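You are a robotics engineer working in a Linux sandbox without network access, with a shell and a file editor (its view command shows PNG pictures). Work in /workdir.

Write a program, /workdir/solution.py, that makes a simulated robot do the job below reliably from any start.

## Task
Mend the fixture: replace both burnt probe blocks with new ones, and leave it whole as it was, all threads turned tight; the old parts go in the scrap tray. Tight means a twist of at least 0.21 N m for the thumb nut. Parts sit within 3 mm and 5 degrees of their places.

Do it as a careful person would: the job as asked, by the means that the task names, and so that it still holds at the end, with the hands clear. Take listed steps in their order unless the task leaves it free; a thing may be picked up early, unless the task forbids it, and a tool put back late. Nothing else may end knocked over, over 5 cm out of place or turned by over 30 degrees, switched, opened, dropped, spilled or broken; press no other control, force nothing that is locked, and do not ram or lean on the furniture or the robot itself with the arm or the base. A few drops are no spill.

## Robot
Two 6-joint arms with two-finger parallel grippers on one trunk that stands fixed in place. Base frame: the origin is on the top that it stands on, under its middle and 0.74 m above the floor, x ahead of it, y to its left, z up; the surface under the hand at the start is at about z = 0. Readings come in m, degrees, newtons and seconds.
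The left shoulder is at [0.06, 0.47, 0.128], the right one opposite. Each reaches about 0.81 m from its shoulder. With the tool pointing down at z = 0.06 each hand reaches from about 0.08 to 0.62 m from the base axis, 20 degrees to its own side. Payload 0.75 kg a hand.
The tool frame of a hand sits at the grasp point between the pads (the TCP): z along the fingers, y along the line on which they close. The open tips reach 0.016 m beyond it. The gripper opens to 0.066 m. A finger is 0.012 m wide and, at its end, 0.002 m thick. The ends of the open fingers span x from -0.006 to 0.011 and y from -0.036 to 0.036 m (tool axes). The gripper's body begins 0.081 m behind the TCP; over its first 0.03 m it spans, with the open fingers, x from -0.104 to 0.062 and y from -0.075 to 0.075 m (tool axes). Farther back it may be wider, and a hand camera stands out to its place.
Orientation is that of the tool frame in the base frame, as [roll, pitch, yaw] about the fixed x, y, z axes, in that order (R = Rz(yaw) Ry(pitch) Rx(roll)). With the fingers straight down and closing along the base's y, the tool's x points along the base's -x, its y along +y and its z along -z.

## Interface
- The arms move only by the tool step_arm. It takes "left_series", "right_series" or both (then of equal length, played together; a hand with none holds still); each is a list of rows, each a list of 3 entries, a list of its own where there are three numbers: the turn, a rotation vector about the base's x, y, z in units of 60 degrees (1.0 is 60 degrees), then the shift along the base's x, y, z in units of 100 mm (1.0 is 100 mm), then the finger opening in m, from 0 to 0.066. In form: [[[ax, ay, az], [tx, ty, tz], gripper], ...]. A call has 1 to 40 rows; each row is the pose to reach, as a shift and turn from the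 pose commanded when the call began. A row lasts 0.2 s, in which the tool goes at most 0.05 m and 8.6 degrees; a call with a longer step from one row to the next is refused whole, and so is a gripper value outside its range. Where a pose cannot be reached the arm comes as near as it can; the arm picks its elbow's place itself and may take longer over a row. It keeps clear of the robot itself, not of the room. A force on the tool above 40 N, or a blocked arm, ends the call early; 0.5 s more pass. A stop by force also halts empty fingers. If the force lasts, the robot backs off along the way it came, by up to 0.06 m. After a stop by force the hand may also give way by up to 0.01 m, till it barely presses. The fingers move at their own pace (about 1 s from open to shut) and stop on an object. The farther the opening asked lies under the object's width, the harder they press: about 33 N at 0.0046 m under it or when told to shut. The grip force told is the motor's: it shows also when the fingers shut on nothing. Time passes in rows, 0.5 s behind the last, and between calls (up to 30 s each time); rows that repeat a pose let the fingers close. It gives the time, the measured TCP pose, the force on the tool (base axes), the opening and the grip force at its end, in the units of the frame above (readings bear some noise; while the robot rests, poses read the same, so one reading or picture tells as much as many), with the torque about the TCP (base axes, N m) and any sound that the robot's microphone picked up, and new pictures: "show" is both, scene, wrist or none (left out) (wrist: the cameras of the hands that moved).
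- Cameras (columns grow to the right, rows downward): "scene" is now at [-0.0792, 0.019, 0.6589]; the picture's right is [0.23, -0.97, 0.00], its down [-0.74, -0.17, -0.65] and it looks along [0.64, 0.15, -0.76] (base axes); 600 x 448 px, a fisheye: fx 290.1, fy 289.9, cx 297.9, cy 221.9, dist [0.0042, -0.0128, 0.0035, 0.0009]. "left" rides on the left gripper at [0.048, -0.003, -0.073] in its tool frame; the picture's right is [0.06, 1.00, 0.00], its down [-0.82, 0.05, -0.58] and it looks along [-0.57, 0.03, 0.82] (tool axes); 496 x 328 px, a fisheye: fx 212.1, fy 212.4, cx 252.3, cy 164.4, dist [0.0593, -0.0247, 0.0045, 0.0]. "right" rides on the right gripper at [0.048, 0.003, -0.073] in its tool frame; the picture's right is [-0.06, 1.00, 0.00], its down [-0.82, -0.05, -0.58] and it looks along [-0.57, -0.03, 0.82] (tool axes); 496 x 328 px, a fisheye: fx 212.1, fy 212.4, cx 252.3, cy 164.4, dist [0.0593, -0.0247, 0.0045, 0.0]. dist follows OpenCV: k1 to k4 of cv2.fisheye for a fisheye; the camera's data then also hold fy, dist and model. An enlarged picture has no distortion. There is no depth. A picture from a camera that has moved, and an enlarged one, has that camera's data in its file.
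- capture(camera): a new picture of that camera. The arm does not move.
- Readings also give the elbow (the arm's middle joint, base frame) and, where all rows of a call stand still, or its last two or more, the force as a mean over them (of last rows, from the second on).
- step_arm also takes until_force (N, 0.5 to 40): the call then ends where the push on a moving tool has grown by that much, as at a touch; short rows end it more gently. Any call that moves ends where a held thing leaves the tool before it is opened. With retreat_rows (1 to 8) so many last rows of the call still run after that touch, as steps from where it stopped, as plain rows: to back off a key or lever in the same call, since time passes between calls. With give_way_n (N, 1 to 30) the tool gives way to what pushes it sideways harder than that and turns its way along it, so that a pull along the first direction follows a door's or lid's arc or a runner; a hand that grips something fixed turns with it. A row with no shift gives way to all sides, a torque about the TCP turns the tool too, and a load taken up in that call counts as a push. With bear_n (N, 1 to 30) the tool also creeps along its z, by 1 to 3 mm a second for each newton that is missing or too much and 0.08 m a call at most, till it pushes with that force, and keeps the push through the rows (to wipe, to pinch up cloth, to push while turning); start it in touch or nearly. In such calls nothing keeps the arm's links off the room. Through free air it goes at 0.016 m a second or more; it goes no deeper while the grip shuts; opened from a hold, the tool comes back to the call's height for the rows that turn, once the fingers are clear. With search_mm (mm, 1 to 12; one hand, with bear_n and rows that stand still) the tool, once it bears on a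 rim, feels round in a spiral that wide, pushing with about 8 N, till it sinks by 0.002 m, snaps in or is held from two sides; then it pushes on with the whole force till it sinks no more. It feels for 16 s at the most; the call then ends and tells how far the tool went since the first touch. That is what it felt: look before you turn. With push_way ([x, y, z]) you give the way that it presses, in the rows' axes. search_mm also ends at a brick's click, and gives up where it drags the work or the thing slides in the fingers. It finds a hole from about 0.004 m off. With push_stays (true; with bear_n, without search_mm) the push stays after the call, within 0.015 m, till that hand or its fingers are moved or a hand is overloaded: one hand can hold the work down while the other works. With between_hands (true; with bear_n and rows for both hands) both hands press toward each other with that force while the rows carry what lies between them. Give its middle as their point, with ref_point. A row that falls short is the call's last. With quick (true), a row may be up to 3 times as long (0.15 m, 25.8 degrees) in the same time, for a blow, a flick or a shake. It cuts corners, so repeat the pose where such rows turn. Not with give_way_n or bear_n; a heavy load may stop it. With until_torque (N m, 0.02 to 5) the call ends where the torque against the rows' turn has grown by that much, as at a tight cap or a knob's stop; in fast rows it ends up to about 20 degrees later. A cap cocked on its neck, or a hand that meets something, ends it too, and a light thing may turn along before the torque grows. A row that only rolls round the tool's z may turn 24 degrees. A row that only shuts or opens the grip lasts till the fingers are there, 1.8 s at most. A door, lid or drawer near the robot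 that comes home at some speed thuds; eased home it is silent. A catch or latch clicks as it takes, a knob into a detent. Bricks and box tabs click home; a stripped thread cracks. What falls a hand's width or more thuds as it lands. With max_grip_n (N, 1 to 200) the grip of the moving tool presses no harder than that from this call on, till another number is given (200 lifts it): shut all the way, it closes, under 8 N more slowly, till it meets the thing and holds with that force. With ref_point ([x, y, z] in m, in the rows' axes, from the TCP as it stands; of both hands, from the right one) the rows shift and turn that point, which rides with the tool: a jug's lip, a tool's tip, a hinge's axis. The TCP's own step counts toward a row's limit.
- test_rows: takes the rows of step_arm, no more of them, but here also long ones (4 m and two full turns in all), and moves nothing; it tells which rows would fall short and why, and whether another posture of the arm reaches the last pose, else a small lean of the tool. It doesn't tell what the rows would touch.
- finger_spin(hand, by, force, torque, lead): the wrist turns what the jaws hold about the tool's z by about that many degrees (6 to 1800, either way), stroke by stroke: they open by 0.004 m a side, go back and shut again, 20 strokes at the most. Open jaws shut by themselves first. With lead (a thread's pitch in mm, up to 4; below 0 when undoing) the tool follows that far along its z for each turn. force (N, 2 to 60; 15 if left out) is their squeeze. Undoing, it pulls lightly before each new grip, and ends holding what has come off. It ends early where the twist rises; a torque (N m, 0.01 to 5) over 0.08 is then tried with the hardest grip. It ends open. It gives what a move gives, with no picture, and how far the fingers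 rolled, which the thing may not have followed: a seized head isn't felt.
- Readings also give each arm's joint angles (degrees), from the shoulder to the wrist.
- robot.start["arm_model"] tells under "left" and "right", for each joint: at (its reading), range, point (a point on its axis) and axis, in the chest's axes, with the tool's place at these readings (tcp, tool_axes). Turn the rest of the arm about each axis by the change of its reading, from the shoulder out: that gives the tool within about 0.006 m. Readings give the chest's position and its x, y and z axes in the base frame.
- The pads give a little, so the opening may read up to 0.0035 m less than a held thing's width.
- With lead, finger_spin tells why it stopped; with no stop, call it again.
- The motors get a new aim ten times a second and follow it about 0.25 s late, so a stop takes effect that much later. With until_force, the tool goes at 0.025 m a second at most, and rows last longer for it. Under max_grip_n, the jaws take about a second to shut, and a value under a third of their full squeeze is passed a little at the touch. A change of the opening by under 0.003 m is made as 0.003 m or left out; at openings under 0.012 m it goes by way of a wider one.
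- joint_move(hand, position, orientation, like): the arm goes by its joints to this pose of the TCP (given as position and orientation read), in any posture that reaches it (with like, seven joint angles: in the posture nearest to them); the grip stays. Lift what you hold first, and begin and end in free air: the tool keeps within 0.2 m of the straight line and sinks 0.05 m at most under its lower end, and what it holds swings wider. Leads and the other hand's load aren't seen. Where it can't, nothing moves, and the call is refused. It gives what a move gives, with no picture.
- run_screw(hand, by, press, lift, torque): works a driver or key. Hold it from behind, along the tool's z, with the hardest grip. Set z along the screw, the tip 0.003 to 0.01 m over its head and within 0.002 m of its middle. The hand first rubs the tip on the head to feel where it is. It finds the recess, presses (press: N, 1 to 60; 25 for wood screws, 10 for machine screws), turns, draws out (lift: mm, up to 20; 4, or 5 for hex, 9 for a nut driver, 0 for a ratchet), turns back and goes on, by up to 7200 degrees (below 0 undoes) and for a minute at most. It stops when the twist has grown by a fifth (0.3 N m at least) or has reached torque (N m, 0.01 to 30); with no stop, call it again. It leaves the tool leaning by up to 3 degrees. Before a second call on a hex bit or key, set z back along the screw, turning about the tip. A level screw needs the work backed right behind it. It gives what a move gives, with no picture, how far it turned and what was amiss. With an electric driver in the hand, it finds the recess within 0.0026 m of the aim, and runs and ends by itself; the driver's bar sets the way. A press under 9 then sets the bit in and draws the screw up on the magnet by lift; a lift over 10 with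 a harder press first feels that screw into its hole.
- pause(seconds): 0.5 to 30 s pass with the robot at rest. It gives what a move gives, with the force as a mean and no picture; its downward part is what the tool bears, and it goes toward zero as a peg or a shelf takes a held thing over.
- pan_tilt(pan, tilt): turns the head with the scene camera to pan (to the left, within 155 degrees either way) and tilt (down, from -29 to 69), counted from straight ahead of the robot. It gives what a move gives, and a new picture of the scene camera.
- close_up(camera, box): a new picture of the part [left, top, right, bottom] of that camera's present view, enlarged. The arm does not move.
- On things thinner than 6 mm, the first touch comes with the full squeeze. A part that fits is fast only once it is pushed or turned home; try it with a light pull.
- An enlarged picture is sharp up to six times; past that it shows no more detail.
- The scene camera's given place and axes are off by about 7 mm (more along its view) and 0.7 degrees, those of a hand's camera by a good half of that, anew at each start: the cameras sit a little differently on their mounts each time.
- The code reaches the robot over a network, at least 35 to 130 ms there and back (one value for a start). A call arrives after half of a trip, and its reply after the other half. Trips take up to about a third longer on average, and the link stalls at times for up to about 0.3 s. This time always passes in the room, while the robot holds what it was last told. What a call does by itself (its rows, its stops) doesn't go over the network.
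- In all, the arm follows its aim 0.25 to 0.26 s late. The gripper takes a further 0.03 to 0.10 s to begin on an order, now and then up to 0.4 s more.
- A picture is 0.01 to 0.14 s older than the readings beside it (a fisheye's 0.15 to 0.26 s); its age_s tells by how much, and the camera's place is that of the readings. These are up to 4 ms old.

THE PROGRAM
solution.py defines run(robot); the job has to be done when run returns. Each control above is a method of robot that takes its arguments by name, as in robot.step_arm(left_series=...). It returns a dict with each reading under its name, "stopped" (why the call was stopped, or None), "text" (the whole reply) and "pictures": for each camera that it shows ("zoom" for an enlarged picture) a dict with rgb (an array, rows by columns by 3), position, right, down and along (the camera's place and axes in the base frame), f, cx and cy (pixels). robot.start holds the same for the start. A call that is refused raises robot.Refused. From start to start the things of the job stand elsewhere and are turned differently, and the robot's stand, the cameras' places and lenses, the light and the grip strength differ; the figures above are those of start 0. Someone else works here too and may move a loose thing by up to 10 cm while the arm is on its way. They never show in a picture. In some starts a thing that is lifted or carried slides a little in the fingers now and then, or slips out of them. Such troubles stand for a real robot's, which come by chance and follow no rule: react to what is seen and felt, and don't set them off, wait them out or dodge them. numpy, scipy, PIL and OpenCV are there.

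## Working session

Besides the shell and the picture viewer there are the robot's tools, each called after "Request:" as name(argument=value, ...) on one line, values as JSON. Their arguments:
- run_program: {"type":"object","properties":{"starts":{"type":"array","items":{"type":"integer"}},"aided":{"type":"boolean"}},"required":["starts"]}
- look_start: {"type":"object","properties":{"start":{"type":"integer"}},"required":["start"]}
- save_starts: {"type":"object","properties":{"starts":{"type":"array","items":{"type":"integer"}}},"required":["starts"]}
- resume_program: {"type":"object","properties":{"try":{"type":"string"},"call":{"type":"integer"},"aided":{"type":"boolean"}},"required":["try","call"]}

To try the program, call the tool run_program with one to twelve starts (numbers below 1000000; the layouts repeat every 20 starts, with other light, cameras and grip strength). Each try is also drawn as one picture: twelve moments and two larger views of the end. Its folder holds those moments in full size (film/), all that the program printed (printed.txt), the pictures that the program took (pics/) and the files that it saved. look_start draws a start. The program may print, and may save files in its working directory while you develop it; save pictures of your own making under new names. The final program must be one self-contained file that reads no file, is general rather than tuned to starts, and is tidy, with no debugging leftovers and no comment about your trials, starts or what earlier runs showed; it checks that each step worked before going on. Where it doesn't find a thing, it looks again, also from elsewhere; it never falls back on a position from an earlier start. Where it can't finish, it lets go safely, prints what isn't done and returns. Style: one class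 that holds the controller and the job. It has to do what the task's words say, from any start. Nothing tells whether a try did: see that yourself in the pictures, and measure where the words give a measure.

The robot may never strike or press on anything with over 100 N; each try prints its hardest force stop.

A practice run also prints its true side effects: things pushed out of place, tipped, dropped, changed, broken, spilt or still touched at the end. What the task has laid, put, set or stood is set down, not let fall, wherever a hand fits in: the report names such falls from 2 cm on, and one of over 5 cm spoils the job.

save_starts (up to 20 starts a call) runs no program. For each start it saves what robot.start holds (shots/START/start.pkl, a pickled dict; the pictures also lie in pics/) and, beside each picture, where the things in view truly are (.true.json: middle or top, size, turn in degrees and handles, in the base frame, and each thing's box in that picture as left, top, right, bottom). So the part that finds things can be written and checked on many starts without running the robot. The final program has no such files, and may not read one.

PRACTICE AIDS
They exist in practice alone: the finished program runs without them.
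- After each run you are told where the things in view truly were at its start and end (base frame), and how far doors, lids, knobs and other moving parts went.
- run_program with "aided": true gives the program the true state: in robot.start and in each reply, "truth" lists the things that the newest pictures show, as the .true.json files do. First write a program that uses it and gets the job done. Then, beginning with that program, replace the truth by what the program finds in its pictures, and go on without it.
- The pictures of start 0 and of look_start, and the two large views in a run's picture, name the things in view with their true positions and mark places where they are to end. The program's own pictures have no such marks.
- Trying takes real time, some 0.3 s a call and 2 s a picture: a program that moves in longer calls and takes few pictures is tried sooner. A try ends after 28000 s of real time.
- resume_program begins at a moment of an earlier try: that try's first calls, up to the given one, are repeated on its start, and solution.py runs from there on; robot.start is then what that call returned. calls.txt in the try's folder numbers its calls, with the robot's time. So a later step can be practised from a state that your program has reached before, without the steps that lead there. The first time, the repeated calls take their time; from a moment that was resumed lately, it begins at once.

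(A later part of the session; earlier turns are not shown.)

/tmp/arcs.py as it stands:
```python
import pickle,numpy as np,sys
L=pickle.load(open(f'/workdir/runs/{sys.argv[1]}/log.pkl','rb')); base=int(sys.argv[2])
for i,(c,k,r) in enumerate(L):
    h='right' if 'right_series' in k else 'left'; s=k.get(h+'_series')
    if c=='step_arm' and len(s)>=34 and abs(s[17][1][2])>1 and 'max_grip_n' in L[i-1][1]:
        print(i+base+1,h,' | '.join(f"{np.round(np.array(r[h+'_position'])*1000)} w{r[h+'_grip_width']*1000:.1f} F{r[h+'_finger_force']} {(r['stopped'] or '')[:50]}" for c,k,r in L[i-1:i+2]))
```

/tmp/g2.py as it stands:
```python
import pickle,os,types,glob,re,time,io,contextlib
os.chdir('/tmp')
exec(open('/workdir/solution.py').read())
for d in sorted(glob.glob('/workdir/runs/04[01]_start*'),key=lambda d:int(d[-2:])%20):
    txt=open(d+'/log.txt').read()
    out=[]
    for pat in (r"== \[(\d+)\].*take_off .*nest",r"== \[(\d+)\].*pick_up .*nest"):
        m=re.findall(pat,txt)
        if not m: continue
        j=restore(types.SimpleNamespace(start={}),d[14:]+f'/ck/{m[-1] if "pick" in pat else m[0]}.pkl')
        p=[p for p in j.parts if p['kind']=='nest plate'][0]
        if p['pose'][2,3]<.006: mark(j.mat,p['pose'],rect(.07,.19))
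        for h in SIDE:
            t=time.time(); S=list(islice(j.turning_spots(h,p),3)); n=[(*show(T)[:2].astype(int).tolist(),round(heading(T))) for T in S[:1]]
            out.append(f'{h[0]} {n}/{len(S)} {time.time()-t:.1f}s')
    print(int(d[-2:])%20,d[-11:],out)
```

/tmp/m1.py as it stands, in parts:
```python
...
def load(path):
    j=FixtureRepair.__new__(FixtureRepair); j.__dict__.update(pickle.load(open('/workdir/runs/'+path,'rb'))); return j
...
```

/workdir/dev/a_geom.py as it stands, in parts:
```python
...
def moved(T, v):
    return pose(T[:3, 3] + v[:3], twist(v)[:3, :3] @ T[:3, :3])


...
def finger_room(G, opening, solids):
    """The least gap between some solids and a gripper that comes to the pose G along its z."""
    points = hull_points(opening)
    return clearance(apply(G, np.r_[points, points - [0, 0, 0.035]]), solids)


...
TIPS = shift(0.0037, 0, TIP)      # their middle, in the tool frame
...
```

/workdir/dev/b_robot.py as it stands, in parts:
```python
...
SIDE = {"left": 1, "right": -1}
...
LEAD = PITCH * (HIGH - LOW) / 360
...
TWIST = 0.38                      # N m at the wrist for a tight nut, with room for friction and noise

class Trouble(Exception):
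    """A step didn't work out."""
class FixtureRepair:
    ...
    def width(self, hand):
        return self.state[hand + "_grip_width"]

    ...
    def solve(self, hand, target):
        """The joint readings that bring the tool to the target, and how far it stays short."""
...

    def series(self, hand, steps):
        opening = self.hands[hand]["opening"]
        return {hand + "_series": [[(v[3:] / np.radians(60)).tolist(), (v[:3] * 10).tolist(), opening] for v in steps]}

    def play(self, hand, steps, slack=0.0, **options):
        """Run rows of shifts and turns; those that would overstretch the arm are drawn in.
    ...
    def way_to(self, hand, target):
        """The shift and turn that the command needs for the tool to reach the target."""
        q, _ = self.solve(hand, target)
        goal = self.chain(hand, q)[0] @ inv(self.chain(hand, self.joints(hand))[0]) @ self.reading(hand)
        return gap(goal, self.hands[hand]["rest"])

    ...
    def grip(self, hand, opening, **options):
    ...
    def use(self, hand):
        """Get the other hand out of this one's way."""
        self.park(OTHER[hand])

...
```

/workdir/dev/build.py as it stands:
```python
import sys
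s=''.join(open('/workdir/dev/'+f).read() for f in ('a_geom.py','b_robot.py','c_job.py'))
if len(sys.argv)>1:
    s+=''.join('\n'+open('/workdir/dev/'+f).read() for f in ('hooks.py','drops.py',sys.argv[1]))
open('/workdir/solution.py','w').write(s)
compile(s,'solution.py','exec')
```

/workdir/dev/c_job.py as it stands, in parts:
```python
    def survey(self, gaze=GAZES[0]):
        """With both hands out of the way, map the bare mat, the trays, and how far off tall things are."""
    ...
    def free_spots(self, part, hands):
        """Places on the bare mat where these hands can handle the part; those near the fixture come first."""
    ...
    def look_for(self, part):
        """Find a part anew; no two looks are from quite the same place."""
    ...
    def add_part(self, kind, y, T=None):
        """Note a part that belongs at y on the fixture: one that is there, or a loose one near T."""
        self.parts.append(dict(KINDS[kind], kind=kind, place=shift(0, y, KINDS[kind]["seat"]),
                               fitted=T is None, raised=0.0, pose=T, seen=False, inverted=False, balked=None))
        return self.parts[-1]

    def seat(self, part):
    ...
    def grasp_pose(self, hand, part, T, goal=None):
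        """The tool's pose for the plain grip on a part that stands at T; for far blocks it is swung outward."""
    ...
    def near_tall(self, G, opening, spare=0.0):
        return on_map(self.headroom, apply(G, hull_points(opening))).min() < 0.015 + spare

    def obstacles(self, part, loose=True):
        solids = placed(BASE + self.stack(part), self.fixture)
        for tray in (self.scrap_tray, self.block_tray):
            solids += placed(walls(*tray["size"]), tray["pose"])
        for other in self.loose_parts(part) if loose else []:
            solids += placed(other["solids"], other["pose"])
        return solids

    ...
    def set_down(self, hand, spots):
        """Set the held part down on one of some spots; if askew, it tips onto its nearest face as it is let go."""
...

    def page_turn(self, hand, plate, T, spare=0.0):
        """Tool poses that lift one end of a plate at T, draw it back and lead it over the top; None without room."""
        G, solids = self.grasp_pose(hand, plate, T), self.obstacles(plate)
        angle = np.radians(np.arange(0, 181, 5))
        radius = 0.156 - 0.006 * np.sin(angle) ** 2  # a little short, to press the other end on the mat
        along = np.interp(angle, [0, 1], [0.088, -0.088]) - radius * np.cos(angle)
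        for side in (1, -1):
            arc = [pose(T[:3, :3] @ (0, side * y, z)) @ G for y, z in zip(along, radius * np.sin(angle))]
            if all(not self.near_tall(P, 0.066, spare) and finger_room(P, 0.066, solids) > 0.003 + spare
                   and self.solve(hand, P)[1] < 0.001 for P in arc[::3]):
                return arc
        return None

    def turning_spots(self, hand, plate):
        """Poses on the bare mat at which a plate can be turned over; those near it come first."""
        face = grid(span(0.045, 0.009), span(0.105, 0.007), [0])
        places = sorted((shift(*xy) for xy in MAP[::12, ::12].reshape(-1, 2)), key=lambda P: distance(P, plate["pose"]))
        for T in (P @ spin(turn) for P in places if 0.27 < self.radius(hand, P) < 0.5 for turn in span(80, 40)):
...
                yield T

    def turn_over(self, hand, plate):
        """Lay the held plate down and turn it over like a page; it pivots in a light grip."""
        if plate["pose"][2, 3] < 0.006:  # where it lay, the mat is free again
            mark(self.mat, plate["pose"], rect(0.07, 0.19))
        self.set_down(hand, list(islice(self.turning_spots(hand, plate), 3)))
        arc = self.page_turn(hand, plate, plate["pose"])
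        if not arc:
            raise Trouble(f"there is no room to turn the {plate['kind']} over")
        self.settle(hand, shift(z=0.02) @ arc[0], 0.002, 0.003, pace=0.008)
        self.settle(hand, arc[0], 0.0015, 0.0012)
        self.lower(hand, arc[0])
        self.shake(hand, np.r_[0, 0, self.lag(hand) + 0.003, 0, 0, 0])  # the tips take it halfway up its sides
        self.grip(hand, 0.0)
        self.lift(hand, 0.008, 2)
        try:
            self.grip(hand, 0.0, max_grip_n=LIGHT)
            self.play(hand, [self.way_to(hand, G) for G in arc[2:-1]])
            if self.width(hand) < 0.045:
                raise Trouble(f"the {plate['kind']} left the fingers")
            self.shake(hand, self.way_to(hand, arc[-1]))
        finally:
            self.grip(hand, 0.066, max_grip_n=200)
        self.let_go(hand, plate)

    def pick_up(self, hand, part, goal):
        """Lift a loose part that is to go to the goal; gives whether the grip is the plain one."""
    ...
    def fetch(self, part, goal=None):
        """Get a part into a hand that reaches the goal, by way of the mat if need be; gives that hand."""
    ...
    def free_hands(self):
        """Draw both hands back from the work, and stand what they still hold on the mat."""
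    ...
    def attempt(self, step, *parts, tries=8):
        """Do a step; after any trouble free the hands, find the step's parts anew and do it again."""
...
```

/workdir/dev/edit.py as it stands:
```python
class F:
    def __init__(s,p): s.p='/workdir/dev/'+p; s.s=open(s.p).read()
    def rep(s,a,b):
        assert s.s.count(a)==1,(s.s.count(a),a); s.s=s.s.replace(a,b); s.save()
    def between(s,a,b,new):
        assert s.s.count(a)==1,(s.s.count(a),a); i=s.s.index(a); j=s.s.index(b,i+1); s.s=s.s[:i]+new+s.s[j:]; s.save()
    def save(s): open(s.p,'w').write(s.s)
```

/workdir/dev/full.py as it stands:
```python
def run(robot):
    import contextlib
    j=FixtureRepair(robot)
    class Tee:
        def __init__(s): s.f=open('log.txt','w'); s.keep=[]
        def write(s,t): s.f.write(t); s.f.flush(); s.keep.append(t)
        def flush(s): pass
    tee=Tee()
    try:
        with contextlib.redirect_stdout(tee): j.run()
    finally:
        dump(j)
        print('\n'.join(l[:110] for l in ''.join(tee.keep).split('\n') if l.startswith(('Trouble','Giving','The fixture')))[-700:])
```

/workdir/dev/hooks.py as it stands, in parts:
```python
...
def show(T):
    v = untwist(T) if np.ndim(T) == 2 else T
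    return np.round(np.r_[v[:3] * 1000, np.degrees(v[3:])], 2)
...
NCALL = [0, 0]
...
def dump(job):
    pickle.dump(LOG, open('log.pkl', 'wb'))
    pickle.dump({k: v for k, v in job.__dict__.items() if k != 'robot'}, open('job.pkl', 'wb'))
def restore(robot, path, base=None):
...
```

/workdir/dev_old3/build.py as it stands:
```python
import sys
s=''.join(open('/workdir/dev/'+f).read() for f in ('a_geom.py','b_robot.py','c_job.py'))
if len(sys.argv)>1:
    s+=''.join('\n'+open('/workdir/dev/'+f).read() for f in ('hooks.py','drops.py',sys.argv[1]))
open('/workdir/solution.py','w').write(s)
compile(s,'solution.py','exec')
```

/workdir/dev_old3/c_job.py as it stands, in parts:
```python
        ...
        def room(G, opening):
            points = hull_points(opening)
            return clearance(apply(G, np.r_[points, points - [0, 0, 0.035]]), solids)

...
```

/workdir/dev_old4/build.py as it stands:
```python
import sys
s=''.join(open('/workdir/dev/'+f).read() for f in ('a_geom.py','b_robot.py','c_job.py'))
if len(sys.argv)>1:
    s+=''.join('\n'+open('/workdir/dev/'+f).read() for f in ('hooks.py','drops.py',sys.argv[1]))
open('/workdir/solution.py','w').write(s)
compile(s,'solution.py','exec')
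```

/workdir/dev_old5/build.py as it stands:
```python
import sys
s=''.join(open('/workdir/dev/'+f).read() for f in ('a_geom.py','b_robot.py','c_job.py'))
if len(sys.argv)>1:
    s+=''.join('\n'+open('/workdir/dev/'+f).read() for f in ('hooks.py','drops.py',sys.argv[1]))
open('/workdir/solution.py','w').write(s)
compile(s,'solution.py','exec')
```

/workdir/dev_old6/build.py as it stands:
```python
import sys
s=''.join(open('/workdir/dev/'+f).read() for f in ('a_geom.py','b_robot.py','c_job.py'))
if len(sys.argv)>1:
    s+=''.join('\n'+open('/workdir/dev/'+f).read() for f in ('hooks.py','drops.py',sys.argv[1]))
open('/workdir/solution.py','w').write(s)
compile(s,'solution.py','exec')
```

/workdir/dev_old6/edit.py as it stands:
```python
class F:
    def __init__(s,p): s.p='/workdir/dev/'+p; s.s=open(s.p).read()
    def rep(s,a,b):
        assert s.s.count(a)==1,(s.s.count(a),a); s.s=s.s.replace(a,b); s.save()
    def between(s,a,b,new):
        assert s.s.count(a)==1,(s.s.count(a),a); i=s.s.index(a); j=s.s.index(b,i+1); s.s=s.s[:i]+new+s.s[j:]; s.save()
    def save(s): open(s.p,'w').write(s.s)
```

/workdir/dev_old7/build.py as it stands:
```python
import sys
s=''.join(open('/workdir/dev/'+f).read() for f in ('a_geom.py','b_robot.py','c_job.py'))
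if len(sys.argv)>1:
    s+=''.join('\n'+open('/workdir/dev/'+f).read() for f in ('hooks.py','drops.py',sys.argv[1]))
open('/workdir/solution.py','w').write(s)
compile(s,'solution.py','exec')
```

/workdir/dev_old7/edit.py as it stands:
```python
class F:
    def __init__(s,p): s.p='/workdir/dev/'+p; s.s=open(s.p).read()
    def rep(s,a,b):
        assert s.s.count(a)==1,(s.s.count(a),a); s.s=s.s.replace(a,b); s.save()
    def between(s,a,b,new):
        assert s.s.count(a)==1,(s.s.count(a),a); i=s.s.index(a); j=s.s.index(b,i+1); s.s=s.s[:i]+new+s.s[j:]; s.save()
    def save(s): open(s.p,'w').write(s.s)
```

```bash
cd /workdir/dev; python3 - <<'E'
from edit import F
f=F('c_job.py')
f.rep('''        self.set_down(hand, list(islice(self.turning_spots(hand, plate), 3)))
''','''        spots = list(islice(self.turning_spots(hand, plate), 3))
        if not spots:  # the other hand may have more room
            plate["balked"] = hand
            return self.set_down(hand, self.free_spots(plate, SIDE))
        self.set_down(hand, spots)
''')
E
for s in 041_start88 041_start90 040_start86; do grep -E "== .*(take_off|pick_up|set_aside) .*nest" ../runs/$s/log.txt; done
cat > x24.py <<'E'
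def flips(robot, ck, hands):
    import contextlib, traceback
    j=restore(robot,ck); part=[p for p in j.parts if p['kind']=='nest plate'][0]; out=[]
    f=open('log.txt','w')
    try:
      with contextlib.redirect_stdout(f):
        hand=[h for h in SIDE if j.hands[h]['part']][0]
        for k,want in enumerate(hands):
            n0=NCALL[0]
            try:
                if want!=hand:
                    j.set_down(hand,j.free_spots(part,SIDE)); j.survey(); j.use(want); j.pick_up(want,part,j.fixture)
                j.turn_over(want,part)
            except Trouble as t: out.append(str(t)[:60]); j.free_hands(); j.look_for(part)
            def step(p): j.survey(); return j.fetch(p,j.fixture)
            hand=j.attempt(step,part,tries=5)
            out.append(f'round {k} [{n0}] {NCALL[0]-n0} calls, {hand} at {show(part["pose"])[:2]}')
    except Exception: out.append(traceback.format_exc()[-500:])
    finally: f.close(); dump(j); print('\n'.join(out))
E
```

```text
== [135] t=328.9 take_off ['right', 'nest plate'] -> 
== [149] t=357.2 set_aside ['nest plate'] -> 
== [393] t=901.2 pick_up ['right', 'nest plate'] -> True
== [142] t=352.0 take_off ['left', 'nest plate'] -> 
== [156] t=382.0 set_aside ['nest plate'] -> 
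== [130] t=314.7 take_off ['right', 'nest plate'] -> 
== [142] t=341.1 set_aside ['nest plate'] -> 
== [375] t=846.7 pick_up ['right', 'nest plate'] -> True
== [397] t=890.0 pick_up ['right', 'nest plate'] -> True
```

```bash
cd /workdir; cp dev/x24.py dev/x25.py; echo "def run(robot): flips(robot,'041_start88/ck/135.pkl',['left','right','left'])" >> dev/x25.py; python3 dev/build.py x25.py
```

```text
(no output)
```

Request:
resume_program(try="041_start88", call=135)

```text
start 88: the program ran to its end; ended at 916 s after 257 calls; force stops 0; side effects: pf nest is still touched; picture: runs/053_start88/film.png
truly, at the start (base frame, m): probe block middle [0.184, -0.281, 0.023], turned -126.0 degrees; probe block middle [0.225, -0.05, 0.049], turned -90.0 degrees; probe block middle [0.149, -0.33, 0.023], turned -126.0 degrees; guide plate middle [0.225, -0.05, 0.053], turned -90.0 degrees; nest plate middle [0.225, -0.05, 0.063], turned -90.0 degrees; thumb nut middle [0.225, 0.02, 0.075], turned -90.0 degrees; thumb nut middle [0.225, -0.12, 0.075], turned -90.0 degrees; burnt probe block middle [0.225, -0.016, 0.049], turned -90.0 degrees; burnt probe block middle [0.225, -0.084, 0.049], turned -90.0 degrees; scrap tray inside top [0.305, 0.22, 0.004], turned -90.0 degrees; scrap tray middle [0.305, 0.22, 0.013], turned -90.0 degrees; block tray middle [0.166, -0.305, 0.008], turned -126.0 degrees; leaflet middle [0.504, -0.163, 0.133], turned -98.0 degrees
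truly, at the end (base frame, m): probe block middle [0.184, -0.281, 0.023], turned -126.0 degrees; probe block middle [0.225, -0.05, 0.049], turned -90.0 degrees; probe block middle [0.149, -0.33, 0.023], turned -126.0 degrees; guide plate middle [0.225, -0.05, 0.053], turned -90.0 degrees; nest plate middle [0.415, 0.414, 0.038], turned -169.0 degrees; thumb nut middle [0.189, 0.138, 0.008], turned -168.0 degrees; thumb nut middle [0.101, -0.175, 0.008], turned -107.0 degrees; burnt probe block middle [0.225, -0.016, 0.049], turned -90.0 degrees; burnt probe block middle [0.225, -0.084, 0.049], turned -90.0 degrees; scrap tray inside top [0.305, 0.22, 0.004], turned -90.0 degrees; scrap tray middle [0.305, 0.22, 0.013], turned -90.0 degrees; block tray middle [0.166, -0.305, 0.008], turned -126.0 degrees; leaflet middle [0.504, -0.163, 0.133], turned -98.0 degrees
round 0 [135] 117 calls, left at [149.17 244.28]
round 1 [252] 58 calls, left at [332.16  -0.72]
round 2 [310] 82 calls, left at [413.94 407.03]
```

```bash
cd /workdir; grep -E "Trouble|==|STOP|step_arm|choose_landing" runs/053_start88/log.txt | cut -c1-160; python3 /tmp/arcs.py 053_start88 135
```

```text
   [135] choose_landing [330.   0.] lean 0 tool pitch 0 heading 90
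== [145] t=348.9 set_down ['right'] -> 
== [163] t=388.5 pick_up ['left', 'nest plate'] -> True
   [163] choose_landing [112. 192.] lean 0 tool pitch -0 heading -170
== [176] t=417.6 set_down ['left'] -> 
== [189] t=455.1 turn_over ['left', 'nest plate'] -> 
== [207] t=495.8 pick_up ['left', 'nest plate'] -> True
   [207] choose_landing [ 88. 192.] lean 0 tool pitch 0 heading -170
== [218] t=517.0 set_down ['left'] -> 
   [226] STOPPED step_arm stopped in row 28 (left hand): the held thing left the tool; the commanded pose is now the
Trouble: stopped in row 28 (left hand): the held thing left the tool; the commanded pose is now the measured one.
== [232] t=551.3 free_hands [] -> 
== [234] t=554.7 look_for ['nest plate'] -> 
== [252] t=590.4 pick_up ['left', 'nest plate'] -> True
   [252] choose_landing [332.   0.] lean 0 tool pitch -0 heading -90
== [265] t=621.4 set_down ['left'] -> 
== [284] t=665.5 pick_up ['right', 'nest plate'] -> True
   [284] choose_landing [332.   0.] lean 0 tool pitch -0 heading 90
== [293] t=685.7 set_down ['right'] -> 
== [293] t=685.7 turn_over ['right', 'nest plate'] -> 
== [310] t=721.5 pick_up ['left', 'nest plate'] -> True
   [310] choose_landing [448. 264.] lean 0 tool pitch -0 heading -90
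== [323] t=750.7 set_down ['left'] -> 
== [338] t=794.4 turn_over ['left', 'nest plate'] -> 
== [353] t=824.2 pick_up ['left', 'nest plate'] -> True
   [353] choose_landing [424. 408.] lean 0 tool pitch 0 heading -170
== [365] t=852.0 set_down ['left'] -> 
== [379] t=891.8 turn_over ['left', 'nest plate'] -> 
== [392] t=916.2 pick_up ['left', 'nest plate'] -> True
184 left [182. 220.  24.] w54.0 F4.2  | [ 57. 194.  35.] w54.0 F3.9  | [ 56. 196.  18.] w54.0 F4.5 
226 left [159. 222.  24.] w54.0 F5.1  | [ 62. 198. 110.] w41.3 F0.0 stopped in row 28 (left hand): the held thing left | [ 62. 198. 110.] w66.0 F0.1 
333 left [451. 336.  22.] w54.0 F4.6  | [456. 201.  41.] w53.2 F1.9  | [453. 203.  20.] w52.9 F2.7 
374 left [489. 425.  21.] w54.0 F4.8  | [361. 401.  41.] w54.0 F4.4  | [358. 402.  24.] w54.0 F4.3 
```

```bash
cd /workdir/dev; python3 - <<'E'
from edit import F
f=F('c_job.py')
f.rep('''            self.grip(hand, 0.0, max_grip_n=LIGHT)
            self.play(hand, [self.way_to(hand, G) for G in arc[2:-1]])
            if self.width(hand) < 0.045:
                raise Trouble(f"the {plate['kind']} left the fingers")
''','''            for force, leg in ((4, arc[2:16]), (13, arc[16:-1])):  # its own weight turns it first, then the mat
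                self.grip(hand, 0.0, max_grip_n=force)
                self.play(hand, [self.way_to(hand, G) for G in leg])
                if self.width(hand) < 0.045:
                    raise Trouble(f"the {plate['kind']} left the fingers")
''')
f=F('b_robot.py')
f.rep('''LIGHT = 4                         # N, a grip in which a plate can pivot
''','')
E
python3 build.py x20.py
cat > /tmp/arcs.py <<'E'
import pickle,numpy as np,sys
L=pickle.load(open(f'/workdir/runs/{sys.argv[1]}/log.pkl','rb')); base=int(sys.argv[2])
for i,(c,k,r) in enumerate(L):
    h='right' if 'right_series' in k else 'left'; s=k.get(h+'_series')
    if c=='step_arm' and len(s)==20 and L[i-1][1].get('max_grip_n')==13:
        print(i+base+1,h,' | '.join(f"{np.round(np.array(r[h+'_position'])*1000)} w{r[h+'_grip_width']*1000:.1f} F{r[h+'_finger_force']} Fz{r[h+'_wrist_force'][2]} {(r['stopped'] or '')[:50]}" for c,k,r in L[i-1:i+2]))
E
```

```text
(no output)
```

Request:
resume_program(try="043_start91", call=185)

```text
start 91: the program ran to its end; ended at 1727 s after 590 calls; force stops 2, the hardest at 49 N; side effects: none; picture: runs/054_start91/film.png
truly, at the start (base frame, m): probe block middle [0.156, -0.232, 0.023], turned -61.0 degrees; probe block middle [0.225, 0.0, 0.049], turned -90.0 degrees; probe block middle [0.185, -0.284, 0.023], turned -61.0 degrees; guide plate middle [0.225, 0.0, 0.053], turned -90.0 degrees; nest plate middle [0.225, 0.0, 0.063], turned -90.0 degrees; thumb nut middle [0.225, 0.07, 0.075], turned -90.0 degrees; thumb nut middle [0.225, -0.07, 0.075], turned -90.0 degrees; burnt probe block middle [0.225, 0.034, 0.049], turned -90.0 degrees; burnt probe block middle [0.225, -0.034, 0.049], turned -90.0 degrees; scrap tray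 inside top [0.305, 0.27, 0.004], turned -90.0 degrees; leaflet middle [0.498, -0.006, 0.133], turned -91.0 degrees; block tray middle [0.171, -0.258, 0.008], turned -61.0 degrees; scrap tray middle [0.305, 0.27, 0.013], turned -90.0 degrees
truly, at the end (base frame, m): probe block middle [0.156, -0.232, 0.023], turned -61.0 degrees; probe block middle [0.225, 0.0, 0.049], turned -90.0 degrees; probe block middle [0.185, -0.284, 0.023], turned -61.0 degrees; guide plate middle [0.225, 0.0, 0.053], turned -90.0 degrees; nest plate middle [0.391, -0.361, 0.006], turned -49.0 degrees; thumb nut middle [0.189, 0.191, 0.008], turned -130.0 degrees; thumb nut middle [0.259, -0.186, 0.008], turned -136.0 degrees; burnt probe block middle [0.225, 0.034, 0.049], turned -90.0 degrees; burnt probe block middle [0.225, -0.034, 0.049], turned -90.0 degrees; scrap tray inside top [0.305, 0.27, 0.004], turned -90.0 degrees; block tray middle [0.171, -0.258, 0.008], turned -61.0 degrees; leaflet middle [0.498, -0.006, 0.133], turned -91.0 degrees; scrap tray middle [0.305, 0.27, 0.013], turned -90.0 degrees
round 0 [185] 127 calls, right at [  22.47 -169.15]
stopped in row 18 (right hand): the force on the tool passed
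round 1 [348] 120 calls, right at [  15.7 -251.6]
stopped in row 10 (right hand): the held thing left the tool
round 2 [495] 17 calls, right at [  98.03 -139.67]
round 3 [539] 57 calls, right at [  80.78 -173.18]
Traceback (most recent call last):
  File "solution.py", line 1918, in flips
    hand=j.attempt(step,part,tries=3)
  File "solution.py", line 1697, in attempt
    raise Trouble(f"a step failed {tries} times")
<run_path>.Trouble: a step failed 3 times
```

```bash
cd /workdir; grep -E "Trouble|STOP|step_arm" runs/054_start91/log.txt | cut -c1-160; python3 /tmp/arcs.py 054_start91 185
```

```text
   [222] STOPPED step_arm stopped in row 14 (right hand): the held thing left the tool; the commanded pose is now th
Trouble: stopped in row 14 (right hand): the held thing left the tool; the commanded pose is now the measured one.
   [332] STOPPED step_arm stopped in row 18 (right hand): the force on the tool passed its limit at 48 N (the readin
   [387] STOPPED step_arm stopped in row 13 (right hand): the held thing left the tool; the commanded pose is now th
Trouble: stopped in row 13 (right hand): the held thing left the tool; the commanded pose is now the measured one.
   [436] STOPPED step_arm stopped in row 18 (right hand): the force on the tool passed its limit at 49 N (the readin
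Trouble: stopped in row 18 (right hand): the force on the tool passed its limit at 49 N (the readings are from after the stop); the commanded pose is now the me
   [488] STOPPED step_arm stopped in row 10 (right hand): the held thing left the tool; the commanded pose is now th
   [658] STOPPED step_arm stopped in row 20 (right hand): the held thing left the tool; the commanded pose is now th
Trouble: stopped in row 20 (right hand): the held thing left the tool; the commanded pose is now the measured one.
   [702] STOPPED step_arm stopped in row 7 (right hand): the held thing left the tool; the commanded pose is now the
Trouble: stopped in row 7 (right hand): the held thing left the tool; the commanded pose is now the measured one.
   [774] STOPPED step_arm stopped in row 14 (right hand): the held thing left the tool; the commanded pose is now th
Trouble: stopped in row 14 (right hand): the held thing left the tool; the commanded pose is now the measured one.
222 right [ 260. -216.  155.] w53.6 F12.4 Fz-2.6  | [ 361. -333.  117.] w18.0 F0.1 Fz1.5 stopped in row 14 (right hand): the held thing lef | [ 361. -333.  117.] w66.0 F0.1 Fz0.9 
293 right [ 138. -145.  159.] w53.6 F11.7 Fz2.1  | [ -55. -181.   32.] w51.6 F10.2 Fz2.3  | [ -53. -183.   13.] w51.2 F11.6 Fz-0.6 
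332 right [ 137. -144.  157.] w53.6 F12.7 Fz0.0  | [ -36. -174.  100.] w50.4 F11.8 Fz6.2 stopped in row 18 (right hand): the force on the t | [ -37. -174.  101.] w66.0 F0.0 Fz4.6 
387 right [ 135. -145.  157.] w53.6 F12.5 Fz0.0  | [ -14. -173.  120.] w32.8 F0.1 Fz1.2 stopped in row 13 (right hand): the held thing lef | [ -13. -173.  119.] w65.6 F0.0 Fz0.0 
436 right [164. -67. 155.] w54.0 F12.2 Fz-0.5  | [  53. -202.   97.] w53.6 F12.2 Fz-0.3 stopped in row 18 (right hand): the force on the t | [  53. -202.   97.] w65.6 F0.1 Fz-0.6 
488 right [ 137. -146.  157.] w53.6 F13.2 Fz0.0  | [  20. -169.  146.] w39.6 F0.0 Fz1.5 stopped in row 10 (right hand): the held thing lef | [  20. -169.  146.] w66.0 F0.0 Fz1.1 
534 right [164. -66. 154.] w54.0 F12.8 Fz1.8  | [  40. -217.   33.] w53.6 F12.9 Fz3.3  | [  38. -220.   15.] w53.6 F12.2 Fz-2.4 
578 right [166. -66. 155.] w53.6 F12.8 Fz3.3  | [  39. -217.   34.] w53.6 F12.8 Fz2.7  | [  38. -220.   17.] w53.6 F12.0 Fz-1.0 
616 right [166. -68. 156.] w53.6 F12.6 Fz3.1  | [  40. -218.   33.] w54.0 F13.2 Fz2.8  | [  39. -222.   16.] w53.6 F12.5 Fz-1.0 
658 right [163. -67. 151.] w54.0 F13.0 Fz-0.6  | [  40. -219.   31.] w38.0 F0.0 Fz2.7 stopped in row 20 (right hand): the held thing lef | [  40. -219.   31.] w66.0 F0.0 Fz-0.6 
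774 right [ 426. -410.  158.] w53.6 F13.0 Fz1.9  | [ 319. -284.  111.] w17.6 F0.0 Fz-0.7 stopped in row 14 (right hand): the held thing lef | [ 319. -284.  111.] w65.6 F0.1 Fz0.8 
```

```bash
cd /workdir/dev; python3 - <<'E'
from edit import F
f=F('c_job.py')
f.between('''    def page_turn(self''','''    def turning_spots''','''    def page_turn(self, hand, plate, T, spare=0.0):
        """Tool poses that lift one end of a plate at T, draw it back and lead it over the top; None without room."""
        tips, solids = self.grasp_pose(hand, plate, T) @ TIPS, self.obstacles(plate)
        angle = np.radians(np.arange(0, 181, 5))
        radius = 0.156 - 0.005 * np.sin(angle) ** 2  # a little short, to keep the other end on the mat
        along = np.interp(angle, [0, 1], [0.088, -0.088]) - radius * np.cos(angle)
        turn = np.interp(angle, [1.1, 1.9, np.pi], [0, -0.8, 0])  # over the top the tool turns with the plate
        for side in (1, -1):
            arc = [moved(tips, np.r_[T[:3, :3] @ (0, side * y, z), T[:3, 0] * side * a]) @ inv(TIPS)
                   for y, z, a in zip(along, radius * np.sin(angle), turn)]
            if all(not self.near_tall(G, 0.066, spare) and finger_room(G, 0.066, solids) > 0.003 + spare
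                   and self.solve(hand, G)[1] < 0.001 for G in arc[::2]):
                return arc
        return None

''')
f.rep('''            for force, leg in ((4, arc[2:16]), (13, arc[16:-1])):  # its own weight turns it first, then the mat
                self.grip(hand, 0.0, max_grip_n=force)
                self.play(hand, [self.way_to(hand, G) for G in leg])
                if self.width(hand) < 0.045:
                    raise Trouble(f"the {plate['kind']} left the fingers")
''','''            self.grip(hand, 0.0, max_grip_n=3.5)
            self.play(hand, [self.way_to(hand, G) for G in arc[2:-1]])
            if self.width(hand) < 0.045:
                raise Trouble(f"the {plate['kind']} left the fingers")
''')
E
python3 build.py x20.py; python3 /tmp/g2.py | cut -c1-100
cat > /tmp/arcs.py <<'E'
import pickle,numpy as np,sys
L=pickle.load(open(f'/workdir/runs/{sys.argv[1]}/log.pkl','rb')); base=int(sys.argv[2])
for i,(c,k,r) in enumerate(L):
    h='right' if 'right_series' in k else 'left'; s=k.get(h+'_series')
    if c=='step_arm' and len(s)==34 and 'max_grip_n' in L[i-1][1]:
        print(i+base+1,h,' | '.join(f"{np.round(np.array(r[h+'_position'])*1000)} w{r[h+'_grip_width']*1000:.1f} F{r[h+'_finger_force']} {(r['stopped'] or '')[:50]}" for c,k,r in L[i-1:i+2]))
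E
```

```text
3 040_start83 ['l [(88, 168, -80)]/3 0.6s', 'r [(352, -384, 40)]/3 1.9s', 'l [(40, 168, 80)]/3 0.7s'
4 040_start84 ['l [(208, 192, -80)]/3 0.5s', 'r [(136, -72, -40)]/3 0.3s', 'l [(208, 192, -80)]/3 1.
5 040_start85 ['l [(40, 192, -80)]/3 0.6s', 'r []/0 2.9s', 'l [(-8, 168, 80)]/3 1.7s', 'r []/0 3.2s'
6 040_start86 ['l [(136, 120, 40)]/3 0.4s', 'r []/0 2.4s', 'l [(184, 144, 0)]/3 0.5s', 'r []/0 1.3s'
7 041_start87 ['l [(16, 168, 80)]/3 0.5s', 'r [(304, -120, 0)]/3 0.3s', 'l [(-8, 168, 80)]/3 1.2s', 
8 041_start88 ['l [(64, 144, 80)]/3 0.5s', 'r []/0 1.6s', 'l [(40, 144, 80)]/3 0.9s', 'r []/0 1.7s']
9 041_start89 ['l []/0 1.6s', 'r [(256, -192, 80)]/3 0.5s', 'l []/0 1.6s', 'r [(256, -192, 80)]/3 1.
10 041_start90 ['l []/0 3.1s', 'r [(16, -144, -80)]/3 0.4s']
11 040_start71 ['l [(88, 192, 40)]/3 0.4s', 'r [(64, -168, -40)]/3 0.7s', 'l [(88, 192, 40)]/3 0.3s'
11 041_start91 ['l [(64, 168, 80)]/3 0.6s', 'r [(64, -192, -40)]/3 1.2s', 'l [(40, 168, 80)]/3 1.0s'
12 041_start92 ['l [(136, 120, 40)]/3 0.7s', 'r [(160, -216, 80)]/3 1.5s', 'l [(136, 120, 40)]/3 0.8
12 040_start72 ['l [(136, 120, 40)]/3 0.6s', 'r [(160, -216, 80)]/3 1.3s', 'l [(112, 120, 40)]/3 0.7
13 040_start73 ['l [(280, 96, 0)]/2 2.7s', 'r [(328, -216, -80)]/3 1.4s', 'l [(280, 120, 0)]/2 2.8s'
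13 041_start93 ['l []/0 2.1s', 'r [(376, -168, 80)]/3 1.3s', 'l []/0 2.2s', 'r [(328, -216, -80)]/3 
14 041_start94 ['l [(208, 72, 0)]/3 1.0s', 'r []/0 3.6s', 'l [(160, 72, 40)]/3 1.0s', 'r []/0 4.0s']
14 040_start74 ['l [(160, 48, 40)]/3 1.0s', 'r []/0 3.2s', 'l [(160, 48, 40)]/3 1.3s', 'r []/0 1.4s'
15 040_start75 ['l [(160, 72, 0)]/3 0.4s', 'r [(208, -216, 80)]/3 0.6s', 'l [(160, 72, 0)]/3 0.5s', 
15 041_start95 ['l [(136, 120, 40)]/3 0.7s', 'r [(184, -216, 80)]/3 0.4s', 'l [(136, 120, 40)]/3 0.8
16 040_start76 ['l [(232, 192, -80)]/3 0.4s', 'r [(448, -192, 40)]/3 0.8s', 'l [(280, 264, 0)]/3 0.2
16 041_start96 ['l [(208, 192, -80)]/3 0.4s', 'r [(136, -72, -40)]/3 0.8s', 'l [(256, 264, 0)]/3 0.2
17 040_start77 ['l [(64, 144, 80)]/3 0.4s', 'r [(352, -216, 40)]/3 0.6s', 'l [(64, 144, 80)]/3 0.5s'
17 041_start97 ['l [(88, 192, 40)]/3 0.6s', 'r [(328, -216, 40)]/3 0.6s', 'l [(88, 192, 40)]/3 0.7s'
18 041_start98 ['l [(232, 24, -40)]/3 1.3s', 'r [(400, -336, 0)]/3 1.0s', 'l [(232, 24, -40)]/3 1.8s
18 040_start78 ['l [(256, 120, 0)]/3 1.5s', 'r [(400, -312, 0)]/3 0.9s', 'l [(160, 96, 0)]/3 1.8s', 
```

Request:
resume_program(try="043_start91", call=185)

```text
start 91: the program ran to its end; ended at 1930 s after 640 calls; force stops 0; side effects: pf nest is still touched; picture: runs/055_start91/film.png
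truly, at the start (base frame, m): probe block middle [0.156, -0.232, 0.023], turned -61.0 degrees; probe block middle [0.225, 0.0, 0.049], turned -90.0 degrees; probe block middle [0.185, -0.284, 0.023], turned -61.0 degrees; guide plate middle [0.225, 0.0, 0.053], turned -90.0 degrees; nest plate middle [0.225, 0.0, 0.063], turned -90.0 degrees; thumb nut middle [0.225, 0.07, 0.075], turned -90.0 degrees; thumb nut middle [0.225, -0.07, 0.075], turned -90.0 degrees; burnt probe block middle [0.225, 0.034, 0.049], turned -90.0 degrees; burnt probe block middle [0.225, -0.034, 0.049], turned -90.0 degrees; scrap tray inside top [0.305, 0.27, 0.004], turned -90.0 degrees; leaflet middle [0.498, -0.006, 0.133], turned -91.0 degrees; block tray middle [0.171, -0.258, 0.008], turned -61.0 degrees; scrap tray middle [0.305, 0.27, 0.013], turned -90.0 degrees
truly, at the end (base frame, m): probe block middle [0.156, -0.232, 0.023], turned -61.0 degrees; probe block middle [0.225, 0.0, 0.049], turned -90.0 degrees; probe block middle [0.185, -0.284, 0.023], turned -61.0 degrees; guide plate middle [0.225, 0.0, 0.053], turned -90.0 degrees; nest plate middle [0.378, -0.455, 0.038], turned 171.0 degrees; thumb nut middle [0.189, 0.191, 0.008], turned -130.0 degrees; thumb nut middle [0.259, -0.186, 0.008], turned -136.0 degrees; burnt probe block middle [0.225, 0.034, 0.049], turned -90.0 degrees; burnt probe block middle [0.225, -0.034, 0.049], turned -90.0 degrees; scrap tray inside top [0.305, 0.27, 0.004], turned -90.0 degrees; block tray middle [0.171, -0.258, 0.008], turned -61.0 degrees; scrap tray middle [0.305, 0.27, 0.013], turned -90.0 degrees
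round 0 [185] 56 calls, right at [ 357.21 -316.52]
round 1 [264] 50 calls, right at [ 332.49 -409.18]
round 2 [339] 100 calls, right at [ 366.79 -356.13]
round 3 [462] 55 calls, right at [ 392.98 -450.7 ]
round 4 [540] 57 calls, right at [ 433.22 -406.78]
round 5 [620] 53 calls, right at [ 391.14 -356.17]
round 6 [695] 54 calls, right at [ 367.44 -357.47]
round 7 [772] 53 calls, right at [ 391.09 -451.82]
```

```bash
cd /workdir; grep -E "Trouble|STOP|step_arm" runs/055_start91/log.txt | cut -c1-160; python3 /tmp/arcs.py 055_start91 185
```

```text
   [354] STOPPED step_arm stopped in row 7 (right hand): the held thing left the tool; the commanded pose is now the
Trouble: the nest plate left the fingers.
   [381] STOPPED step_arm stopped in row 6 (right hand): the held thing left the tool; the commanded pose is now the
Trouble: the nest plate left the fingers.
222 right [ 296. -262.   22.] w54.0 F4.4  | [ 386. -361.   36.] w54.0 F4.4  | [ 384. -362.   16.] w54.0 F3.7 
259 right [ 295. -263.   21.] w54.0 F4.6  | [ 386. -362.   33.] w54.0 F4.7  | [ 383. -363.   17.] w54.0 F4.0 
297 right [ 270. -356.   23.] w54.0 F4.5  | [ 363. -458.   32.] w54.0 F4.2  | [ 361. -457.   16.] w54.0 F4.2 
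333 right [ 270. -358.   24.] w54.0 F4.3  | [ 363. -459.   33.] w54.0 F4.8  | [ 360. -458.   16.] w54.0 F4.2 
421 right [ 426. -374.   20.] w54.0 F5.0  | [ 292. -351.   32.] w54.0 F1.9  | [ 296. -350.   18.] w54.0 F1.0 
457 right [ 427. -375.   19.] w54.0 F5.4  | [ 295. -352.   33.] w54.4 F2.0  | [ 296. -352.   18.] w54.0 F1.9 
498 right [ 451. -468.   21.] w54.0 F4.3  | [ 319. -444.   33.] w54.0 F5.0  | [ 321. -444.   20.] w54.0 F4.5 
535 right [ 451. -469.   20.] w54.0 F4.8  | [ 319. -445.   34.] w54.0 F4.3  | [ 322. -446.   20.] w54.0 F4.8 
578 right [ 351. -422.   23.] w54.0 F3.9  | [ 487. -398.   21.] w54.0 F5.2  | [ 486. -398.   16.] w54.0 F4.1 
615 right [ 348. -422.   24.] w54.0 F4.5  | [ 484. -397.   20.] w54.0 F4.6  | [ 483. -397.   16.] w54.0 F4.4 
655 right [ 450. -374.   18.] w54.0 F4.7  | [ 319. -352.   32.] w54.0 F1.7  | [ 322. -351.   18.] w54.0 F1.5 
690 right [ 452. -373.   20.] w54.0 F4.1  | [ 318. -353.   36.] w54.4 F3.1  | [ 319. -353.   19.] w53.6 F3.4 
731 right [ 426. -374.   20.] w54.0 F4.6  | [ 293. -352.   33.] w54.0 F2.0  | [ 296. -352.   18.] w54.0 F1.9 
767 right [ 427. -373.   20.] w54.0 F4.8  | [ 295. -351.   33.] w54.4 F3.0  | [ 297. -352.   18.] w54.4 F2.5 
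807 right [ 451. -467.   20.] w54.0 F4.6  | [ 318. -444.   33.] w54.0 F4.9  | [ 320. -445.   18.] w54.0 F4.7 
```

```bash
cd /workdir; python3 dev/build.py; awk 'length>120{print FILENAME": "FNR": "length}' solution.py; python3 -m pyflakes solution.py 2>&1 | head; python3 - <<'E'
import ast,re
s=open('/workdir/solution.py').read(); t=ast.parse(s)
names=[n.name for n in ast.walk(t) if isinstance(n,(ast.FunctionDef,ast.ClassDef))]+[x.id for n in t.body if isinstance(n,ast.Assign) for tg in n.targets for x in ast.walk(tg) if isinstance(x,ast.Name)]
print([n for n in names if len(re.findall(r'\b'+n+r'\b',s))<2]); print(len(s.split('\n')))
E
grep -n "#" solution.py | grep -v "^\S*\s*# --" | cut -c1-170; awk '/def page_turn/,/def pick_up/' solution.py
```

```text
python3.13: No module named pyflakes
['__init__']
1752
214:HAND = 0.2                        # from the wrist to the TCP
215:TIP = 0.016                       # the finger tips lie this far beyond the TCP
216:TIPS = shift(0.0037, 0, TIP)      # their middle, in the tool frame
217:DOWN = np.diag([-1.0, 1, -1, 1])  # a tool that points down
218:STUDS = (-0.07, 0.07)             # along the fixture
227:FLIP = shift(z=0.021) @ swing(180)  # turns a nut over, about the middle of its head
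243:# Each part has its origin under its middle and is gripped across its x. Heights in the fixture: entry,
244:# where it first meets it; stop, where it comes to rest when put on; seat, where it belongs.
245:# hold is the height above its underside at which the finger tips take it.
298:    if hue == "brass":  # gold, or white with glare
347:    if solid["shiny"]:  # faces that mirror the mat don't stand out from it
424:# share: of the edge points, those that agree (thin pins may fail to show); merit: the same of all points,
425:# lower where they are few, and glaring pins count in part; information: how well the pose is known, in its own axes.
583:JOINTS = [0, 1, 3, 4, 5, 6]       # those of the seven readings that move
586:WIDE = [98, 0, 398, 300]          # the part of a hand camera's view that holds the work
587:TRAVEL = 0.13                     # height of the TCP between places
588:STRETCH = 0.602                   # the most from shoulder to wrist
589:REACH = 0.565                     # of an upright tool at TRAVEL, from the arm's foot
590:ASKEW = 4                         # degrees of lean from which a part doesn't count as standing
591:SWINGS = np.linspace(-50, 34, 11)                 # degrees by which the tool can be swung just over the mat
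592:GAZES = ((0, 58), (20, 50), (-20, 50), (0, 40))   # pan and tilt of the head
593:LOW, HIGH = -168, 162             # the wrist's angles at the ends of a stroke
595:TWIST = 0.38                      # N m at the wrist for a tight nut, with room for friction and noise
616:            limits[2], limits[4, 0] = (0.35, 2.65), 0.3  # elbow and wrist are kept from straightening or folding
628:        self.snags = []  # spots on which a part couldn't be set down
901:        for turn in (0, -60, -110, 40):  # each has another background
933:        T = fit([(view, BASE + unseen(self.stack()))], T, spread(1, 0.3), reach=3).pose  # the parts have some play
994:        if self.headroom is None:  # what is tall hides the mat right up to the map's border
1030:        if len(hands) == 1:  # the middle strip is kept for what goes from hand to hand
1065:        least = 0.75 if "plate" in part["kind"] else 0.55  # a plate that hangs askew still fits at one end
1078:        askew = ASKEW if "plate" in part["kind"] else 2 * ASKEW  # the lean of small things is hard to tell
1406:        radius = 0.156 - 0.005 * np.sin(angle) ** 2  # a little short, to keep the other end on the mat
1408:        turn = np.interp(angle, [1.1, 1.9, np.pi], [0, -0.8, 0])  # over the top the tool turns with the plate
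1427:        if plate["pose"][2, 3] < 0.006:  # where it lay, the mat is free again
1430:        if not spots:  # the other hand may have more room
1440:        self.shake(hand, np.r_[0, 0, self.lag(hand) + 0.003, 0, 0, 0])  # the tips take it halfway up its sides
1466:        part["balked"] = None if choice and choice[2] else hand  # if an odd grip fails, the other hand gets its turn
1478:        if plain and "plate" in part["kind"]:  # the tips go right down to the mat
1515:            if "plate" not in part["kind"]:  # a plate hides the base
1678:            if self.tool(hand)[2, 3] < TRAVEL - 0.01:  # slowly at first, in case the fingers are caught
1714:            block["solids"] = unseen(block["solids"])  # its colour isn't known yet
    def page_turn(self, hand, plate, T, spare=0.0):
        """Tool poses that lift one end of a plate at T, draw it back and lead it over the top; None without room."""
        tips, solids = self.grasp_pose(hand, plate, T) @ TIPS, self.obstacles(plate)
        angle = np.radians(np.arange(0, 181, 5))
        radius = 0.156 - 0.005 * np.sin(angle) ** 2  # a little short, to keep the other end on the mat
        along = np.interp(angle, [0, 1], [0.088, -0.088]) - radius * np.cos(angle)
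        turn = np.interp(angle, [1.1, 1.9, np.pi], [0, -0.8, 0])  # over the top the tool turns with the plate
        for side in (1, -1):
            arc = [moved(tips, np.r_[T[:3, :3] @ (0, side * y, z), T[:3, 0] * side * a]) @ inv(TIPS)
                   for y, z, a in zip(along, radius * np.sin(angle), turn)]
            if all(not self.near_tall(G, 0.066, spare) and finger_room(G, 0.066, solids) > 0.003 + spare
                   and self.solve(hand, G)[1] < 0.001 for G in arc[::2]):
                return arc
        return None

    def turning_spots(self, hand, plate):
        """Poses on the bare mat at which a plate can be turned over; those near it come first."""
        face = grid(span(0.045, 0.009), span(0.105, 0.007), [0])
        places = sorted((shift(*xy) for xy in MAP[::12, ::12].reshape(-1, 2)), key=lambda P: distance(P, plate["pose"]))
        for T in (P @ spin(turn) for P in places if 0.27 < self.radius(hand, P) < 0.5 for turn in span(80, 40)):
            if on_map(self.mat, apply(T, face)).all() and self.page_turn(hand, plate, T, 0.008):
                yield T

    def turn_over(self, hand, plate):
        """Lay the held plate down and turn it over like a page; it pivots in a light grip."""
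        if plate["pose"][2, 3] < 0.006:  # where it lay, the mat is free again
            mark(self.mat, plate["pose"], rect(0.07, 0.19))
        spots = list(islice(self.turning_spots(hand, plate), 3))
        if not spots:  # the other hand may have more room
            plate["balked"] = hand
            return self.set_down(hand, self.free_spots(plate, SIDE))
        self.set_down(hand, spots)
        arc = self.page_turn(hand, plate, plate["pose"])
        if not arc:
            raise Trouble(f"there is no room to turn the {plate['kind']} over")
        self.settle(hand, shift(z=0.02) @ arc[0], 0.002, 0.003, pace=0.008)
        self.settle(hand, arc[0], 0.0015, 0.0012)
        self.lower(hand, arc[0])
        self.shake(hand, np.r_[0, 0, self.lag(hand) + 0.003, 0, 0, 0])  # the tips take it halfway up its sides
        self.grip(hand, 0.0)
        self.lift(hand, 0.008, 2)
        try:
            self.grip(hand, 0.0, max_grip_n=3.5)
            self.play(hand, [self.way_to(hand, G) for G in arc[2:-1]])
            if self.width(hand) < 0.045:
                raise Trouble(f"the {plate['kind']} left the fingers")
            self.shake(hand, self.way_to(hand, arc[-1]))
        finally:
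            self.grip(hand, 0.066, max_grip_n=200)
        self.let_go(hand, plate)

    def pick_up(self, hand, part, goal):
```

```bash
cd /workdir/dev; python3 - <<'E'
from edit import F
f=F('b_robot.py')
f.rep('''    def series(self, hand, steps):
''','''    def series(self, hand, steps):
        """Shifts and turns as the rows that the robot takes."""
''')
f=F('c_job.py')
f.rep('''        """Note a part that belongs at y on the fixture: one that is there, or a loose one near T."""
''','''        """Note a part that belongs at y on the fixture: one that is there, or a loose one near T.

        inverted marks a nest plate that is face down; balked names a hand that had no luck with the part.
        """
''')
f.rep('''  # if an odd grip fails, the other hand gets its turn''','''  # till the part is in the fingers''')
E
cd ..; cp -r dev dev_old8; python3 dev/build.py full.py
```

```text
(no output)
```

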